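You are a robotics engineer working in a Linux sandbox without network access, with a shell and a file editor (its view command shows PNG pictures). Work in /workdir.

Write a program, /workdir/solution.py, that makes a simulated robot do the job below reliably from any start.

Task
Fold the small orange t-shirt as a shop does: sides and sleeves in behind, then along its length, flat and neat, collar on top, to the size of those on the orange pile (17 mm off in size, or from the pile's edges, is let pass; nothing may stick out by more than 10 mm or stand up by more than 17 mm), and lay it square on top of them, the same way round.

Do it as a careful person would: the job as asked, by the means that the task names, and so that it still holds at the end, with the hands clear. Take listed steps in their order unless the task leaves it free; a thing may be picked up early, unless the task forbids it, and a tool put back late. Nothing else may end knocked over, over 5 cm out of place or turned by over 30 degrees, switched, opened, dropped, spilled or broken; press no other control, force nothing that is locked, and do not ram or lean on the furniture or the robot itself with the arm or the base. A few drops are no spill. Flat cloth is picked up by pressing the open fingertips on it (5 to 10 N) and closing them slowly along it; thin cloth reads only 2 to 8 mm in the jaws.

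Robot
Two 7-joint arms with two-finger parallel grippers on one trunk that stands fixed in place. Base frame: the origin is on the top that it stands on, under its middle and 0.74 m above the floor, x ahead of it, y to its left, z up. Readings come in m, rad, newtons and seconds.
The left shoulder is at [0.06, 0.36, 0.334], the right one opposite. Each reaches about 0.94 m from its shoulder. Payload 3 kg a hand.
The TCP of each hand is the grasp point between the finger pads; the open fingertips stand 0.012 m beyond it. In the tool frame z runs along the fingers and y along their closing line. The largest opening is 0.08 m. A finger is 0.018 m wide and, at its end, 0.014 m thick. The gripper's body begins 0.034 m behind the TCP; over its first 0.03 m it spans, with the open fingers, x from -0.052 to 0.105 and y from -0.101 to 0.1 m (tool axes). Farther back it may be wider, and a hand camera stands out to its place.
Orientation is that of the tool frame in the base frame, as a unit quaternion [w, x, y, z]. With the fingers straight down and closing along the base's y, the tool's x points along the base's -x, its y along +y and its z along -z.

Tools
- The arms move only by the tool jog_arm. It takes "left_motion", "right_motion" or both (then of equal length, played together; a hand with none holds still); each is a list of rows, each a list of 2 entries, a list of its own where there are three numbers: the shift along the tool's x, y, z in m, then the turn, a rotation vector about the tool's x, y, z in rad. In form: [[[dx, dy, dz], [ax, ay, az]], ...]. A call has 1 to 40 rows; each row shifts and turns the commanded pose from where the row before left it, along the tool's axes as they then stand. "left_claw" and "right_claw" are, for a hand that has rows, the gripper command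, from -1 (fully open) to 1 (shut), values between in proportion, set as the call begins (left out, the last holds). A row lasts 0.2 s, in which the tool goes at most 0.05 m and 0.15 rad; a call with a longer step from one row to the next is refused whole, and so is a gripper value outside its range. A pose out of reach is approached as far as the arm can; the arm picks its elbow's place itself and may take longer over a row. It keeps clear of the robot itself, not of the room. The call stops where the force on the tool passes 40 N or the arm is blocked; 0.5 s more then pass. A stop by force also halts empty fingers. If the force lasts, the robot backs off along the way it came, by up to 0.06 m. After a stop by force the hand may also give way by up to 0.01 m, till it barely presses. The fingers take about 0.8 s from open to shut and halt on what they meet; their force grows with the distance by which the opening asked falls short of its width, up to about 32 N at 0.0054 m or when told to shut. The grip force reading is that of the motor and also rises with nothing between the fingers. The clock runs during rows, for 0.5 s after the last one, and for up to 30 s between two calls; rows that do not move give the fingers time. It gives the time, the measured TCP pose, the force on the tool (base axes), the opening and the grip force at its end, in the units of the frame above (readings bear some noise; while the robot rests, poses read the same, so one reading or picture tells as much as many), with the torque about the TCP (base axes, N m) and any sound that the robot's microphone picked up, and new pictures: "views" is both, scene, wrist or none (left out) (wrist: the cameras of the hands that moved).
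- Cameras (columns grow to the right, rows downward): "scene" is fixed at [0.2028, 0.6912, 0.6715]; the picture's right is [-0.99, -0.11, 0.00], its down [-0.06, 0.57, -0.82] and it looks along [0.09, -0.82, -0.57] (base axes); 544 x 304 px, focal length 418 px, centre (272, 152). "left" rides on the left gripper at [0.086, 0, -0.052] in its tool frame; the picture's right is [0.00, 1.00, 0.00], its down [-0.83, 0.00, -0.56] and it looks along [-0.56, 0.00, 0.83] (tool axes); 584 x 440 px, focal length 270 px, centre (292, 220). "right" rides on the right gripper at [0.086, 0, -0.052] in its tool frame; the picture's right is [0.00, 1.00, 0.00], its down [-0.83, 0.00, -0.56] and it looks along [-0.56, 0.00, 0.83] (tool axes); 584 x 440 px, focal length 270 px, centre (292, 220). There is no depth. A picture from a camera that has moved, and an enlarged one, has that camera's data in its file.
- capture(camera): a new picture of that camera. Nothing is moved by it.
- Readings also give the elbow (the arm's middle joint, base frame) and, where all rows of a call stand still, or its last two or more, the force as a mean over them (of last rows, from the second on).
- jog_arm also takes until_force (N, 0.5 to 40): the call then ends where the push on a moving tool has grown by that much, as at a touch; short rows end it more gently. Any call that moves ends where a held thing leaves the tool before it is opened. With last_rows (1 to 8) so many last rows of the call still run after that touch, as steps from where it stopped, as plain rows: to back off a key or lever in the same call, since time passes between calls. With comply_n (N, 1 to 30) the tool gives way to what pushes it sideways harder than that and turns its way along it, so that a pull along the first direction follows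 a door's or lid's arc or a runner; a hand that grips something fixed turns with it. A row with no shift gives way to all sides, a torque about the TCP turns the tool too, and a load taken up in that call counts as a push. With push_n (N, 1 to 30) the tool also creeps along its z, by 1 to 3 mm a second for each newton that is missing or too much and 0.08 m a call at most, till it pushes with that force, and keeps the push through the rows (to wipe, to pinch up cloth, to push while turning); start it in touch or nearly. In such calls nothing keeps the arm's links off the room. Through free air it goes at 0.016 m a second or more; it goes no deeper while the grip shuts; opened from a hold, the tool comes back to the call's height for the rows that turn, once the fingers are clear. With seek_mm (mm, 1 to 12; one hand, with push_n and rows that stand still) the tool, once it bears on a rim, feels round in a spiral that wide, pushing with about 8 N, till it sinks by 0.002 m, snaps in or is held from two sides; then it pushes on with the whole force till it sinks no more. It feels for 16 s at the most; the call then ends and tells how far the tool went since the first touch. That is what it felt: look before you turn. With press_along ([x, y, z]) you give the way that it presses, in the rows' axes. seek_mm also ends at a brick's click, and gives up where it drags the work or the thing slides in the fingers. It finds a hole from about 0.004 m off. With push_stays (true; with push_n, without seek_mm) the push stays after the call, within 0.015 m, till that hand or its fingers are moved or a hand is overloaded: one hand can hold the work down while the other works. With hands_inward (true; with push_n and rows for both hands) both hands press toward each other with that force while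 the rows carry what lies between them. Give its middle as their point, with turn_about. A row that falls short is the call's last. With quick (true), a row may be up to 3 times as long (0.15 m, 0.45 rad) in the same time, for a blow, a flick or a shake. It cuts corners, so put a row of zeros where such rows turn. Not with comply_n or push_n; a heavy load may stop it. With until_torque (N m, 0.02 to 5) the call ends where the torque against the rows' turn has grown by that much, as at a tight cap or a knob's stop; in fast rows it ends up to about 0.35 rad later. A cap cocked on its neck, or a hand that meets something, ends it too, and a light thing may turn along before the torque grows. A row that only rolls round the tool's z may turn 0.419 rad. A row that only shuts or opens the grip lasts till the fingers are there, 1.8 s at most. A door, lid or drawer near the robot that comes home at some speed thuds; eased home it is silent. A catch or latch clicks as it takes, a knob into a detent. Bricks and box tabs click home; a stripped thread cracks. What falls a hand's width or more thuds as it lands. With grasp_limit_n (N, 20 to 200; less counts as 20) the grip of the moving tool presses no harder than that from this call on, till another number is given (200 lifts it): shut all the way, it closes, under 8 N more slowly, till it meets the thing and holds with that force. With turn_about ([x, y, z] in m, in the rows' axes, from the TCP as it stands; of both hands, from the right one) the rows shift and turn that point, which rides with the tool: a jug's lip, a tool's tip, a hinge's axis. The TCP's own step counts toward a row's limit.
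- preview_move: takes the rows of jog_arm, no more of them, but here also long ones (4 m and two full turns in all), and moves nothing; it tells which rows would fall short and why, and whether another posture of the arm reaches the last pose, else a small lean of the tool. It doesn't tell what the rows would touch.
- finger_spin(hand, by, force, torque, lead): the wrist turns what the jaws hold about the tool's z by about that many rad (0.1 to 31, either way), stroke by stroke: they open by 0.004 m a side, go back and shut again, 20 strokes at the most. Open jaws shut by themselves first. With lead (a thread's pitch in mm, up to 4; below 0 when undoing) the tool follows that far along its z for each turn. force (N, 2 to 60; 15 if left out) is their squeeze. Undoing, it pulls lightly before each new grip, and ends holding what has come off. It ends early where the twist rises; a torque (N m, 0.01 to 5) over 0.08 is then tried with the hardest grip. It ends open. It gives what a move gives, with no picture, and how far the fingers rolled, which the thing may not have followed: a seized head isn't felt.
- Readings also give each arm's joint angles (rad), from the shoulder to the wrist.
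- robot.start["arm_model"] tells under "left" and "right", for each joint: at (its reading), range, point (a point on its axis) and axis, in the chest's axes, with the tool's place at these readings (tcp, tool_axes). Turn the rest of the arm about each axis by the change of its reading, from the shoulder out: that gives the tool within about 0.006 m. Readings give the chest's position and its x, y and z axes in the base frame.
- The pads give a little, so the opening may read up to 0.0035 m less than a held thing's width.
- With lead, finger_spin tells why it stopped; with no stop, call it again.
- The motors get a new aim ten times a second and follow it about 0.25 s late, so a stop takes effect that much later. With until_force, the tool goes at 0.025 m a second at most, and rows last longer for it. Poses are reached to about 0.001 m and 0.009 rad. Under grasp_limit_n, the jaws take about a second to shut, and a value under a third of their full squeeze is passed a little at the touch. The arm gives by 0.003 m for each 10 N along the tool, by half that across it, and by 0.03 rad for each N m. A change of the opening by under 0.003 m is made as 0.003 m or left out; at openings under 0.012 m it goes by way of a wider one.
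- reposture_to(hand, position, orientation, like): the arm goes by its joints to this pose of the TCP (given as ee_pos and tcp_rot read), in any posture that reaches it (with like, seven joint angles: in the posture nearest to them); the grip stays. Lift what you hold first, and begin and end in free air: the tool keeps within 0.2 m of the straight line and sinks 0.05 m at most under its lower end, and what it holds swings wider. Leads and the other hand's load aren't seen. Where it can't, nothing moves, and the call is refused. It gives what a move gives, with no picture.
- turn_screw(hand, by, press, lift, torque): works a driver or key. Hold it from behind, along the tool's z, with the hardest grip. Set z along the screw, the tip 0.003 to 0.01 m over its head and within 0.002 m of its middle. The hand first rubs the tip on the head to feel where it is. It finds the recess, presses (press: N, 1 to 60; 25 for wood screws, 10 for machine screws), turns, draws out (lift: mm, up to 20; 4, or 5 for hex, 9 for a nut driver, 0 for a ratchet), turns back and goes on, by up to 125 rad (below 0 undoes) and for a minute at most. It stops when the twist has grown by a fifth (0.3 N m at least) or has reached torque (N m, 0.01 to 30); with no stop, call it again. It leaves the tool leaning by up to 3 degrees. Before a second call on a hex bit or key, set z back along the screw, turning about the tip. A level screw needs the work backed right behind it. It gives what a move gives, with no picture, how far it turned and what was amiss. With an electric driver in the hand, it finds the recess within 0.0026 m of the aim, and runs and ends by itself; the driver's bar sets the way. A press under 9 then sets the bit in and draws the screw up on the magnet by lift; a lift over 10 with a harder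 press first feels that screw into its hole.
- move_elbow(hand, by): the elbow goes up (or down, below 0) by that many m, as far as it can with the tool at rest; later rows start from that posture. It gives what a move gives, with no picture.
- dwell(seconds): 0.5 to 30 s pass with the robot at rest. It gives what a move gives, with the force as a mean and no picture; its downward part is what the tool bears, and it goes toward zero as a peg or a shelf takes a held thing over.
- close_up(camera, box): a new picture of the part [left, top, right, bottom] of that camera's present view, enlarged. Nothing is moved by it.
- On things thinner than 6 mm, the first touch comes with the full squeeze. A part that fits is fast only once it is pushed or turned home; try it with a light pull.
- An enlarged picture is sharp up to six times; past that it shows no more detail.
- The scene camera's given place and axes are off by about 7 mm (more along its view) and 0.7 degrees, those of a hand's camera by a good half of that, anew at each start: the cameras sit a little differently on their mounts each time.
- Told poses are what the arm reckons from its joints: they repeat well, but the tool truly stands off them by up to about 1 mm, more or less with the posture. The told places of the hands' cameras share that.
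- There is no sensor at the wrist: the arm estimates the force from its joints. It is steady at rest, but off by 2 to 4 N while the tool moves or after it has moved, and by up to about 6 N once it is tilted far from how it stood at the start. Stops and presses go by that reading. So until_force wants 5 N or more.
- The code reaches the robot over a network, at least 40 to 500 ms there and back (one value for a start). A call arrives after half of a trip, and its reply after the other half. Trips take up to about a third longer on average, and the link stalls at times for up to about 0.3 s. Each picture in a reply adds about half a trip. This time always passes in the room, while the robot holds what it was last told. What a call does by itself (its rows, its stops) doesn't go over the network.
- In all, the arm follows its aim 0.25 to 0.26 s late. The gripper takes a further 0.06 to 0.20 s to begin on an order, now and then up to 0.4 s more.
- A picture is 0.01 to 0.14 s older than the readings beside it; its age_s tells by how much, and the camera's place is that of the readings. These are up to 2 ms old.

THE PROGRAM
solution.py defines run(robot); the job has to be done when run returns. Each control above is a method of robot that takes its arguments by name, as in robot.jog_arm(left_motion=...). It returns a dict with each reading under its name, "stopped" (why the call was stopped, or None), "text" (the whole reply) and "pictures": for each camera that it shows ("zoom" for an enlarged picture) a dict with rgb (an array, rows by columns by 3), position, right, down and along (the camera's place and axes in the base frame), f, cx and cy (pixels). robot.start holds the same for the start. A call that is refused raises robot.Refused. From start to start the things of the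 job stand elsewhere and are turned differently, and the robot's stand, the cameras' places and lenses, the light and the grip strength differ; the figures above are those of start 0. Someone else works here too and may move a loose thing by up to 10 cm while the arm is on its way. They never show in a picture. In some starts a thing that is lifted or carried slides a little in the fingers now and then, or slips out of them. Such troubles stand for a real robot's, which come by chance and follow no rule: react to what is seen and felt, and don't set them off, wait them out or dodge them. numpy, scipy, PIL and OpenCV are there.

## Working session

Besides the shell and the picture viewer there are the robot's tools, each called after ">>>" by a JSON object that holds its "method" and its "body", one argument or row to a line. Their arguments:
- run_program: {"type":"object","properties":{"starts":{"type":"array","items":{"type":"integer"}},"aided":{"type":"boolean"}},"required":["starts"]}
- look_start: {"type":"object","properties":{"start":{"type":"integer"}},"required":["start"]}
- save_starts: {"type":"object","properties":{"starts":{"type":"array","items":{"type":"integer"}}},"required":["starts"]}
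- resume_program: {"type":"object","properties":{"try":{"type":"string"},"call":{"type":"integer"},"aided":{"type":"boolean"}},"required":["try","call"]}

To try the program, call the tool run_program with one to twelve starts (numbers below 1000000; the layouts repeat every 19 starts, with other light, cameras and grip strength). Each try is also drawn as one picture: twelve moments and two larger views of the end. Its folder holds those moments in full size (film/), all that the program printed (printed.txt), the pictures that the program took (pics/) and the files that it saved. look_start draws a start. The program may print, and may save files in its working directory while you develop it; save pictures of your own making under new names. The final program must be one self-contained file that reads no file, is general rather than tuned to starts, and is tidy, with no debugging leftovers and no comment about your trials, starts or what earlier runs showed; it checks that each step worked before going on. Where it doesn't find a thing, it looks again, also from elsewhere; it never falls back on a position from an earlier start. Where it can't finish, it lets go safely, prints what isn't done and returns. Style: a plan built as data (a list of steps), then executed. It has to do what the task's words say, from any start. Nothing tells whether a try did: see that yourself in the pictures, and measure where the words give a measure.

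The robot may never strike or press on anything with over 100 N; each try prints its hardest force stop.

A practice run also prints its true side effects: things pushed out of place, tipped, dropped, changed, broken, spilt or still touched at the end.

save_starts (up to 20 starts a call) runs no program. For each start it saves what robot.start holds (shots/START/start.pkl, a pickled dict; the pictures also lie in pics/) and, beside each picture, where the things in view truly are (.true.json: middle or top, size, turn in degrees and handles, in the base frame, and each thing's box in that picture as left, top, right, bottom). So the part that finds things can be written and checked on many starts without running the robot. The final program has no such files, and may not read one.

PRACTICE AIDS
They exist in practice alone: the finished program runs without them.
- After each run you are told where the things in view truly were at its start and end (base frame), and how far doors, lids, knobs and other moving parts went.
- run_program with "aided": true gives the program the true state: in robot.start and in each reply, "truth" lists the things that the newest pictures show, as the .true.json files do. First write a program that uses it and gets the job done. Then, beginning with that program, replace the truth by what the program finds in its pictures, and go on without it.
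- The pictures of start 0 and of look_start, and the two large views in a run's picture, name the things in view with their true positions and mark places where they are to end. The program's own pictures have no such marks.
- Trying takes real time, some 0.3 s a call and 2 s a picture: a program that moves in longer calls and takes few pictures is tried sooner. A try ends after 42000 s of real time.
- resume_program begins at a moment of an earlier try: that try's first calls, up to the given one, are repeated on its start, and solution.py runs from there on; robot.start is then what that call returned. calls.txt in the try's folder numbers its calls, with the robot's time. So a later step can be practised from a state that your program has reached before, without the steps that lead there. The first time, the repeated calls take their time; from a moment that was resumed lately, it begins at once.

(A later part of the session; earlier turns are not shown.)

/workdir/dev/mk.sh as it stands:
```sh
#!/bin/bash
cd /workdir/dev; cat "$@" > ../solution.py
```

View /tmp/v.png

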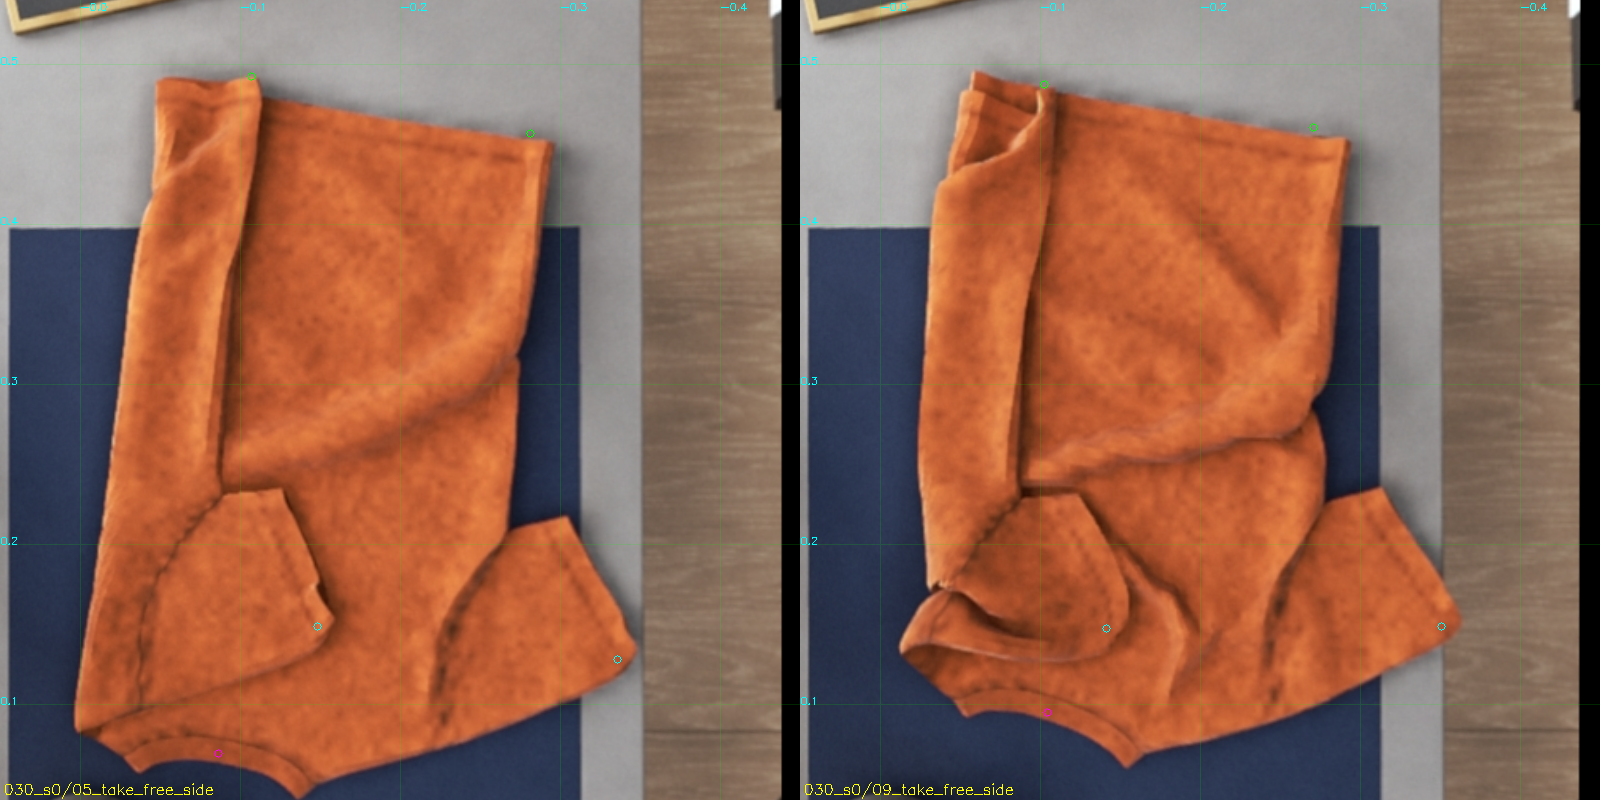

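```bash
cd /workdir; ls; ls src dev runs | head -100; wc -l src/*.py; cat src/mk.sh
```

```text
dev
mont.py
pics
runs
shots
solution.py
src
start0
tr.py
dev:
am.py
base.py
e1.py
e10.py
e11.py
e12.py
e13.py
e14.py
e2.py
e3.py
e4.py
e5.py
e6.py
e7.py
e8.py
e9.py
fitq.py
kin.py
lay.py
lg.sh
mk.sh
mock.py
ov.py
pv.py
res.py
tab.py
tv.py
tvis.py
v2.py
vw.py

runs:
002_start1
003_start4
004_start4
005_start0
005_start1
005_start10
005_start11
005_start12
005_start2
005_start3
005_start5
005_start6
005_start7
005_start8
005_start9
006_start7
007_start11
007_start2
007_start4
007_start5
007_start7
007_start9
008_start11
008_start2
008_start4
008_start5
008_start7
008_start9
009_start5
010_start13
010_start14
010_start15
010_start16
010_start17
010_start18
011_start5
012_start2
013_start5
014_start5
015_start5
016_start5
017_start0
017_start12
017_start13
017_start18
017_start6
017_start8
018_start12
018_start13
018_start18
019_start5
020_start5
021_start2
022_start0
022_start15
022_start18
022_start2
022_start3
022_start5
023_start0
024_start0
025_start0
026_start0
027_start0
028_start0
029_start0
030_start0
  294 src/a_core.py
  195 src/b_vision.py
  493 src/c_job.py
   19 src/t_hang.py
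   24 src/t_lay.py
   32 src/t_reach.py
    3 src/t_stop.py
   87 src/x1.py
  110 src/x2.py
   87 src/z_hook.py
 1344 total
#!/bin/bash
cd /workdir/src; cat a_core.py b_vision.py c_job.py "$@" > ../solution.py
```

```bash
cd /workdir; cat src/a_core.py
```

```text
"""Fold a t-shirt as a shop does and lay it on the pile of folded ones.

Positions are in the table frame: the base frame turned so that x runs along the working
mat, away from the robot, and y across it, away from the table's open edge. Lengths are in
metres and angles in degrees. The job is the list PLAN at the end of the file.
"""
from collections import namedtuple

import cv2
import numpy as np
from scipy import ndimage
from scipy.spatial.transform import Rotation
from scipy.stats import theilslopes

LEFT, RIGHT = "left", "right"
HANDS = (LEFT, RIGHT)
UP = np.array([0.0, 0.0, 1.0])
STILL = [[0.0, 0.0, 0.0], [0.0, 0.0, 0.0]]


class Setback(Exception):
    """A step did not work."""


# ---------------------------------------------------------------- geometry

def point(x, y, z=0.0):
    return np.array([x, y, z], float)


def level(p, z=0.0):
    return point(p[0], p[1], z)


def span(v):
    return float(np.hypot(v[0], v[1]))


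def heading(angle):
    return point(np.cos(np.radians(angle)), np.sin(np.radians(angle)))


def bearing(v):
    return float(np.degrees(np.arctan2(v[1], v[0])))


def wrap(angle, period=360.0):
    return (angle + period / 2) % period - period / 2


def turn(axis, angle):
    return Rotation.from_rotvec(np.radians(angle) * np.asarray(axis, float)).as_matrix()


def facing(yaw, pitch=0.0):
    """Fingers down, closing across `yaw`; with `pitch` they point forward along it."""
    return turn(UP, yaw) @ turn((0, -1, 0), pitch) @ np.diag([-1.0, 1.0, -1.0])


def leaning(rotation, toward, angle):
    """The same hand with its wrist tipped toward a horizontal direction."""
    return turn(np.cross(UP, toward), angle) @ rotation


def yaw_of(rotation):
    return bearing(rotation[:, 1]) - 90.0


def closing_yaw(direction, near):
    """Of the two yaws that close the fingers along a direction, the one next to `near`."""
    return near + wrap(bearing(direction) - 90 - near, 180)


class Frame:
    """A place on the table with a direction `along` and one `across`, to its right."""

    def __init__(self, origin, angle):
        self.origin, self.angle = level(origin), angle
        self.along, self.across = heading(angle), heading(angle - 90)

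    def at(self, along, across, z=0.0):
        return self.origin + along * self.along + across * self.across + z * UP

    def local(self, points):
        offset = np.asarray(points)[..., :2] - self.origin[:2]
        return offset @ self.along[:2], offset @ self.across[:2]

    def turned(self, angle):
        return Frame(self.origin, self.angle + angle)

    def toward(self, other, part):
        """A frame part of the way to another."""
        return Frame(self.origin + part * (other.origin - self.origin),
                     self.angle + part * wrap(other.angle - self.angle))


def abreast(frame, along, z, half, leans, roll=0.0):
    """Both hands side by side, `half` off a frame's axis, closing along it, wrists leaning apart."""
    return {hand: (frame.at(along, side * half, z),
                   leaning(facing(frame.angle + 90 * side, lean), frame.along, roll))
            for hand, side, lean in zip(HANDS, (1, -1), leans)}


# ---------------------------------------------------------------- the arms

class Arm:
    """Kinematics of one arm in the base frame, to choose postures with the elbow up."""

    def __init__(self, model, chest):
        self.rest = np.array(model["at"])
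        self.low, self.high = np.array(model["range"]).T
        self.points = np.array(model["point"]) + chest
        self.axes = np.array(model["axis"], float)
        self.axes /= np.linalg.norm(self.axes, axis=1)[:, None]
        self.tcp = np.array(model["tcp"]) + chest
        self.tool = Rotation.from_matrix(np.array(model["tool_axes"]).T).as_matrix()
        self.shoulder = self.points[0]

    def forward(self, joints):
        turns = Rotation.from_rotvec(self.axes * (joints - self.rest)[:, None]).as_matrix()
        rotation, shift, points, axes = np.eye(3), np.zeros(3), [], []
        for step, pivot, axis in zip(turns, self.points, self.axes):
            points.append(rotation @ pivot + shift)
            axes.append(rotation @ axis)
            shift = shift + rotation @ (pivot - step @ pivot)
            rotation = rotation @ step
        return rotation @ self.tcp + shift, rotation @ self.tool, np.array(points), np.array(axes)

    def posture(self, position, rotation):
        """Joint angles for a pose with the upper arm untwisted, or None where it is out of reach."""
        azimuth = np.radians(bearing(position - self.shoulder))
        free = [0, 1, 3, 4, 5, 6]
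        for wrist in (-0.8, -2.6, 1.0):
            joints = np.array([-azimuth, 0.2, 0.0, 2.2, 0.0, 0.6, wrist])
            for _ in range(60):
                tcp, tool, points, axes = self.forward(joints)
                error = np.r_[position - tcp, Rotation.from_matrix(rotation @ tool.T).as_rotvec()]
                if np.abs(error).max() < 5e-4:
                    return joints
                jacobian = np.vstack([np.cross(axes, tcp - points).T, axes.T])[:, free]
                step = jacobian.T @ np.linalg.solve(jacobian @ jacobian.T + 1e-5 * np.eye(6), error)
                joints[free] += step * 0.4 / max(np.abs(step).max(), 0.4)
                joints = np.clip(joints, self.low + 0.04, self.high - 0.04)
        return None


class Rig:
    """The robot, commanded in the table frame."""

    FINGERTIP = 0.012                    # beyond the TCP
    WRIST = 0.207                        # behind the TCP
    WRIST_REACH = (0.325, 0.76)          # from the shoulder
    CAMERA = point(0.086, 0.0, -0.052)   # in the tool frame
    CAMERA_PITCH = -23.0                 # keeps the fingers out of the middle of a top view

    def __init__(self, robot, table_angle):
        self.robot, self.now = robot, dict(robot.start)
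        self.axes = turn(UP, table_angle)
        self.holding = set()
        chest = np.array(self.now["chest position"])
        self.arms = {hand: Arm(self.now["arm_model"][hand], chest) for hand in HANDS}

    def call(self, tool, **arguments):
        try:
            reply = getattr(self.robot, tool)(**arguments)
        except self.robot.Refused as refusal:
            raise Setback(f"{tool} was refused: {refusal}") from refusal
        self.now.update(reply)
        return reply

    def position(self, hand):
        return self.axes.T @ np.array(self.now[hand + "_ee_pos"])

    def rotation(self, hand):
        return self.axes.T @ Rotation.from_quat(np.roll(self.now[hand + "_tcp_rot"], -1)).as_matrix()

    def shoulder(self, hand):
        return self.axes.T @ self.arms[hand].shoulder

    def within_reach(self, hand, position, rotation):
        """The rotation, tipped as little as needed to keep the wrist in the arm's range."""
        outward = heading(bearing(position - self.shoulder(hand)))
        for angle in sorted(range(-60, 40, 3), key=abs):
            tipped = leaning(rotation, outward, angle)
            reach = np.linalg.norm(position - self.WRIST * tipped[:, 2] - self.shoulder(hand))
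            if self.WRIST_REACH[0] <= reach <= self.WRIST_REACH[1]:
                return tipped
        return rotation

    def rows(self, paths, step):
        """jog_arm rows that take the hands through their poses in time with each other."""
        legs = {}
        for hand, poses in paths.items():
            position, rotation = self.position(hand), self.rotation(hand)
            legs[hand] = []
            for goal, aim in poses:
                aim = rotation if aim is None else self.within_reach(hand, goal, aim)
                twist = Rotation.from_matrix(rotation.T @ aim).as_rotvec()
                legs[hand].append((rotation, goal - position, twist))
                position, rotation = goal, aim
        rows = {hand: [] for hand in paths}
        for together in zip(*legs.values()):
            count = 1 + int(max(max(np.linalg.norm(shift) / step, np.linalg.norm(twist) / 0.14)
                                for _, shift, twist in together))
            for hand, (rotation, shift, twist) in zip(legs, together):
                for done in range(count):
                    tool = rotation @ Rotation.from_rotvec(twist * done / count).as_matrix()
                    rows[hand].append([(tool.T @ shift / count).tolist(), (twist / count).tolist()])
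        return rows

    def move(self, paths, step=0.045, opening=None, rest=0, **touch):
        """Go through {hand: [(position, rotation or None), ...]}; True if ended by a touch."""
        rows = {hand: part + [STILL] * rest for hand, part in self.rows(paths, step).items()}
        claws = {} if opening is None else {hand + "_claw": 1 - opening / 0.04 for hand in paths}
        for first in range(0, len(next(iter(rows.values()))), 40):
            motions = {hand + "_motion": part[first:first + 40] for hand, part in rows.items()}
            stopped = self.call("jog_arm", **motions, **claws, **touch)["stopped"]
            self.check_grips()
            if stopped and touch:
                return True
            if stopped:
                raise Setback(f"the arm was stopped: {stopped}")
        for hand, poses in paths.items():
            if not touch and np.linalg.norm(self.position(hand) - poses[-1][0]) > 0.03:
                raise Setback(f"the {hand} hand did not get to its place")
        return False

    def follow(self, stations, **options):
        """Go through [{hand: (position, rotation)}, ...]."""
        return self.move({hand: [poses[hand] for poses in stations] for hand in stations[0]}, **options)

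    def shift(self, shifts, **options):
        """Move hands by a list of offsets from where they are, without turning them."""
        paths = {hand: [(self.position(hand) + offset, None) for offset in offsets]
                 for hand, offsets in shifts.items()}
        return self.move(paths, **options)

    def travel(self, hand, position, rotation):
        """Take an empty hand through free air to a pose, with the elbow up if there is a way."""
        rotation = self.within_reach(hand, position, rotation)
        place, tool = self.axes @ position, self.axes @ rotation
        joints = self.arms[hand].posture(place, tool)
        orientation = np.roll(Rotation.from_matrix(tool).as_quat(), 1)
        like = {} if joints is None else {"like": joints.tolist()}
        try:
            reply = self.call("reposture_to", hand=hand, position=place.tolist(),
                              orientation=orientation.tolist(), **like)
        except Setback:
            self.move({hand: [(position, rotation)]})
            return
        if reply["stopped"]:
            raise Setback(f"the arm was stopped: {reply['stopped']}")

    def approach(self, poses):
        for hand, (position, rotation) in poses.items():
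            self.travel(hand, position, rotation)

    def check_grips(self):
        lost = {hand for hand in self.holding if self.now[hand + "_grip_width"] < 0.0006}
        self.holding -= lost
        if lost:
            raise Setback(f"no cloth in the {' and '.join(sorted(lost))} hand")

    def press(self, hands, force, shut=False):
        """Push the fingertips down on what is just below them."""
        claws = {hand + "_claw": 1 for hand in hands if shut}
        self.call("jog_arm", **{hand + "_motion": [STILL] * 2 for hand in hands}, **claws, push_n=force)

    def pinch(self, grips, opening=0.04):
        """Press open fingertips on the cloth at {hand: (place, rotation)} and shut them."""
        self.move({hand: [(place + 0.07 * UP, rotation)] for hand, (place, rotation) in grips.items()},
                  opening=opening)
        self.move({hand: [(place + 0.017 * UP, None)] for hand, (place, _) in grips.items()}, step=0.02)
        self.press(grips, 6)
        self.press(grips, 6, shut=True)
        self.holding |= set(grips)
        self.check_grips()

    def release(self, ways, opening=0.026):
        """Open a little, slip off the cloth's edge by {hand: offset} and rise, opening fully."""
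        self.holding -= set(ways)
        self.shift({hand: [0 * UP] for hand in ways}, opening=opening, rest=1)
        self.shift({hand: [way, way + 0.06 * UP] for hand, way in ways.items()}, step=0.03)
        self.shift({hand: [0.07 * UP] for hand in ways}, opening=0.08)

    def look(self, hand, centre, half, height, yaw, slant=0.0):
        """A picture of `half` to either side of `centre`, from `height` and `slant` off the vertical."""
        rotation = facing(yaw, self.CAMERA_PITCH + slant)
        camera = level(centre, height) - height * np.tan(np.radians(slant)) * heading(yaw)
        self.travel(hand, camera - rotation @ self.CAMERA, rotation)
        wide = min(270 * half / height, 292)
        high = min(0.85 * wide, 168)
        box = [int(292 - wide), int(168 - high), int(292 + wide), int(168 + high)]
        return Picture(self.call("close_up", camera=hand, box=box)["pictures"]["zoom"], self.axes)
```

```bash
cd /workdir; cat src/b_vision.py
```

```text
# ---------------------------------------------------------------- seeing

GRID = 0.002                 # of the top views
PILE_TOP = 0.048
PILE_RIM = 0.032             # height of the pile's outline
LAID_RIM = 0.060             # ... and of that of a shirt on it

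Pile = namedtuple("Pile", "frame length width picture")  # frame: its middle, toward the collars
Edge = namedtuple("Edge", "offset slope wobble")         # a straight side in a frame


def disc(radius):
    size = 2 * int(round(radius / GRID)) + 1
    return cv2.getStructuringElement(cv2.MORPH_ELLIPSE, (size, size))


def opened(mask, radius):
    return cv2.morphologyEx(mask.astype(np.uint8), cv2.MORPH_OPEN, disc(radius)) > 0


def closed(mask, radius):
    return cv2.morphologyEx(mask.astype(np.uint8), cv2.MORPH_CLOSE, disc(radius),
                            borderType=cv2.BORDER_CONSTANT, borderValue=0) > 0


def patches(mask, least_area):
    """The connected parts of a mask, the largest first."""
    labels, _ = ndimage.label(mask)
    areas = np.bincount(labels.ravel())[1:] * GRID ** 2
    return [labels == index + 1 for index in np.argsort(-areas) if areas[index] >= least_area]


class Picture:
    """A camera picture with its camera's place in the table frame."""

    def __init__(self, data, axes):
        self.rgb, self.focal, self.centre = data["rgb"], data["f"], np.array([data["cx"], data["cy"]])
        self.position = axes.T @ np.array(data["position"])
        self.basis = axes.T @ np.array([data["right"], data["down"], data["along"]]).T

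    def pixels(self, points):
        seen = (points - self.position) @ self.basis
        return self.centre + self.focal * seen[..., :2] / np.maximum(seen[..., 2:], 1e-3)


class TopView:
    """A picture redrawn to scale on a level plane, with its colours sorted."""

    def __init__(self, picture, z):
        x, y = np.meshgrid(np.arange(-0.15, 1.0, GRID), np.arange(-0.65, 0.2, GRID), indexing="ij")
        self.picture, self.z = picture, z
        self.points = np.stack([x, y, np.full_like(x, z)], -1)
        pixels = (picture.pixels(self.points) - 0.5).astype(np.float32)
        smooth = cv2.GaussianBlur(picture.rgb, (0, 0), 0.7)
        self.rgb = cv2.remap(smooth, pixels[..., 0], pixels[..., 1], cv2.INTER_LINEAR)
        self.seen = np.all((pixels >= 0) & (pixels <= np.array(picture.rgb.shape[1::-1]) - 1), -1)
        red, green, blue = np.moveaxis(self.rgb.astype(np.float32) + 3, -1, 0)
        self.blueness = (blue - red) / (blue + red)
        self.orange = self.seen & ((red - green) / (red + green) > 0.19) & (self.blueness < -0.34)
        self.lightness = green + blue

    def cloth(self):
        """Orange cloth with its print, without specks."""
        return opened(ndimage.binary_fill_holes(self.orange), 0.004)

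    def hidden_by(self, pile):
        """Where the pile appears in this view."""
        camera, mask = self.picture.position, np.zeros(self.seen.shape, np.uint8)
        corners = np.array([pile.frame.at(a * (pile.length / 2 + 0.012), b * (pile.width / 2 + 0.012), z)
                            for a in (-1, 1) for b in (-1, 1) for z in (0.006, PILE_TOP)])
        shown = camera + (corners - camera) * (self.z - camera[2]) / (corners[:, 2:] - camera[2])
        cells = ((shown - self.points[0, 0])[:, 1::-1] / GRID).astype(np.int32)
        return cv2.fillConvexPoly(mask, cv2.convexHull(cells), 1) > 0


class Shape:
    """The outline of the shirt in a top view."""

    def __init__(self, view, mask):
        self.view, self.mask = view, mask
        self.points = view.points[mask][:, :2]
        self.middle = level(self.points.mean(0))

    def tip(self, direction, allowed=None):
        """The outermost point toward a direction, and the way that the cloth points there."""
        points = self.points if allowed is None else self.points[allowed]
        reach = points @ direction[:2]
        tip = points[reach > reach.max() - 0.003].mean(0)
        around = self.points[np.linalg.norm(self.points - tip, axis=1) < 0.05]
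        return level(tip), heading(bearing(tip - around.mean(0)))

    def edge(self, frame, side, low, high):
        """The left (-1) or right (1) side between two distances along a frame."""
        along, across = frame.local(self.points)
        stations = np.arange(low, high, 0.005)
        slices = [across[np.abs(along - station) < 0.0025] for station in stations]
        if min(len(part) for part in slices) == 0:
            raise Setback("the shirt does not lie where it should")
        outermost = np.array([side * (side * part).max() for part in slices])
        slope, offset = theilslopes(outermost, stations, method="joint")[:2]
        return Edge(offset, slope, np.abs(outermost - offset - slope * stations).max())

    def ends(self, frame, half_width):
        """Where the cloth begins and ends along a frame, within a band around its axis."""
        along, across = frame.local(self.points)
        slices = [along[np.abs(across - station) < 0.0025]
                  for station in np.arange(-half_width, half_width, 0.005)]
        if min(len(part) for part in slices) == 0:
            raise Setback("the shirt does not lie where it should")
        return (np.percentile([part.min() for part in slices], 35),
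                np.percentile([part.max() for part in slices], 85))


def find_mat(picture):
    """The turn of the mat in the table frame, and y of the table's open edge beside it."""
    view = TopView(picture, 0.0)
    lit = view.seen & (view.lightness > 30)
    blue = lit & (view.blueness > np.percentile(view.blueness[lit], 96) - 0.14)
    parts = patches(opened(blue, 0.008), 0.01)
    if not parts:
        raise Setback("the mat is not in view")
    points = view.points[np.any(parts, 0)][:, :2]
    angle = cv2.minAreaRect(points.astype(np.float32))[2]
    middle, rim = points[:, 0].mean(), points[:, 1].min()
    band = np.abs(view.points[:, 0, 0] - middle) < 0.1
    beyond = (view.points[0, :, 1] < rim - 0.012) & (view.points[0, :, 1] > rim - 0.08)
    profile = np.median(view.blueness[band][:, beyond], 0)
    drop = ndimage.gaussian_filter1d(profile, 1.5, order=1)
    return wrap(angle, 90), float(view.points[0, beyond, 1][np.argmax(drop)])


def find_pile(picture):
    """The folded shirts: an orange rectangle with white print near its fold, or None."""
    view = TopView(picture, PILE_RIM)
    cloth = ndimage.binary_fill_holes(closed(view.orange, 0.006))
    best, most = None, 0.002
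    for core in patches(opened(cloth, 0.045), 0.015):
        mask = opened(cloth & (cv2.dilate(core.astype(np.uint8), disc(0.05)) > 0), 0.008)
        mask = max(patches(mask, 0.0), key=lambda part: (part & core).sum())
        centre, size, angle = cv2.minAreaRect(view.points[mask][:, :2].astype(np.float32))
        white = mask & ~view.orange & (view.lightness > 1.6 * np.median(view.lightness[mask]))
        boxy = mask.sum() * GRID ** 2 > 0.76 * size[0] * size[1] and max(size) < 0.29
        if boxy and white.sum() * GRID ** 2 > most:
            frame = Frame(centre, angle if size[0] > size[1] else angle + 90)
            if frame.local(view.points[white])[0].mean() > 0:
                frame = Frame(centre, frame.angle + 180)
            best, most = Pile(frame, max(size), min(size), picture), white.sum() * GRID ** 2
    return best


def find_shirt(picture, pile, near=None, z=0.006):
    """The loose shirt: the largest cloth beside the pile, or the one next to a place."""
    view = TopView(picture, z)
    cloth = view.cloth()
    if pile is not None:
        cloth &= ~view.hidden_by(pile)
    shapes = [Shape(view, part & cloth) for part in patches(closed(cloth, 0.018), 0.005)]
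    shapes = [shape for shape in shapes if shape.middle[0] < 0.6 or pile is None]
    if not shapes:
        raise Setback("the shirt is not in view")
    if near is None:
        return shapes[0]
    return min(shapes, key=lambda shape: np.linalg.norm(shape.points - near[:2], axis=1).min())


def silhouette(picture, z, frame):
    """The cloth around a frame's origin as a square mask, rows along the frame and columns across."""
    view = TopView(picture, z)
    steps = np.arange(-100, 101) * GRID
    cells = (frame.at(steps[:, None, None], steps[None, :, None]) - view.points[0, 0]) / GRID
    cloth = ndimage.binary_fill_holes(closed(view.orange, 0.016))
    parts = patches(opened(ndimage.map_coordinates(cloth, [cells[..., 0], cells[..., 1]], order=0), 0.004), 0.015)
    if not parts:
        raise Setback("the pile is not in view")
    return parts[0]


def find_laid(picture, pile):
    """The frame of the shirt on the pile, from where its outline passes the pile's."""
    frame = pile.frame
    shown = np.where(silhouette(picture, LAID_RIM, frame), 1.0, -1.0)
    shown[ndimage.binary_dilation(silhouette(pile.picture, LAID_RIM, frame))] = 0
    shown = cv2.GaussianBlur(shown.astype(np.float32), (0, 0), 0.005 / GRID)
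    model = silhouette(pile.picture, PILE_RIM, frame).astype(np.float32)
    steps = np.arange(-25, 26) * GRID
    best = (-np.inf, frame)
    for angle in range(-20, 21):
        turned = ndimage.rotate(model, -angle, reshape=False, order=1)[25:-25, 25:-25]
        fit = cv2.matchTemplate(shown, turned, cv2.TM_CCORR) - 300 * np.hypot(steps[:, None], steps) - 0.5 * abs(angle)
        row, column = np.unravel_index(np.argmax(fit), fit.shape)
        if fit.max() > best[0]:
            best = (fit.max(), Frame(frame.at(steps[row], steps[column]), frame.angle + angle))
    return best[1]
```

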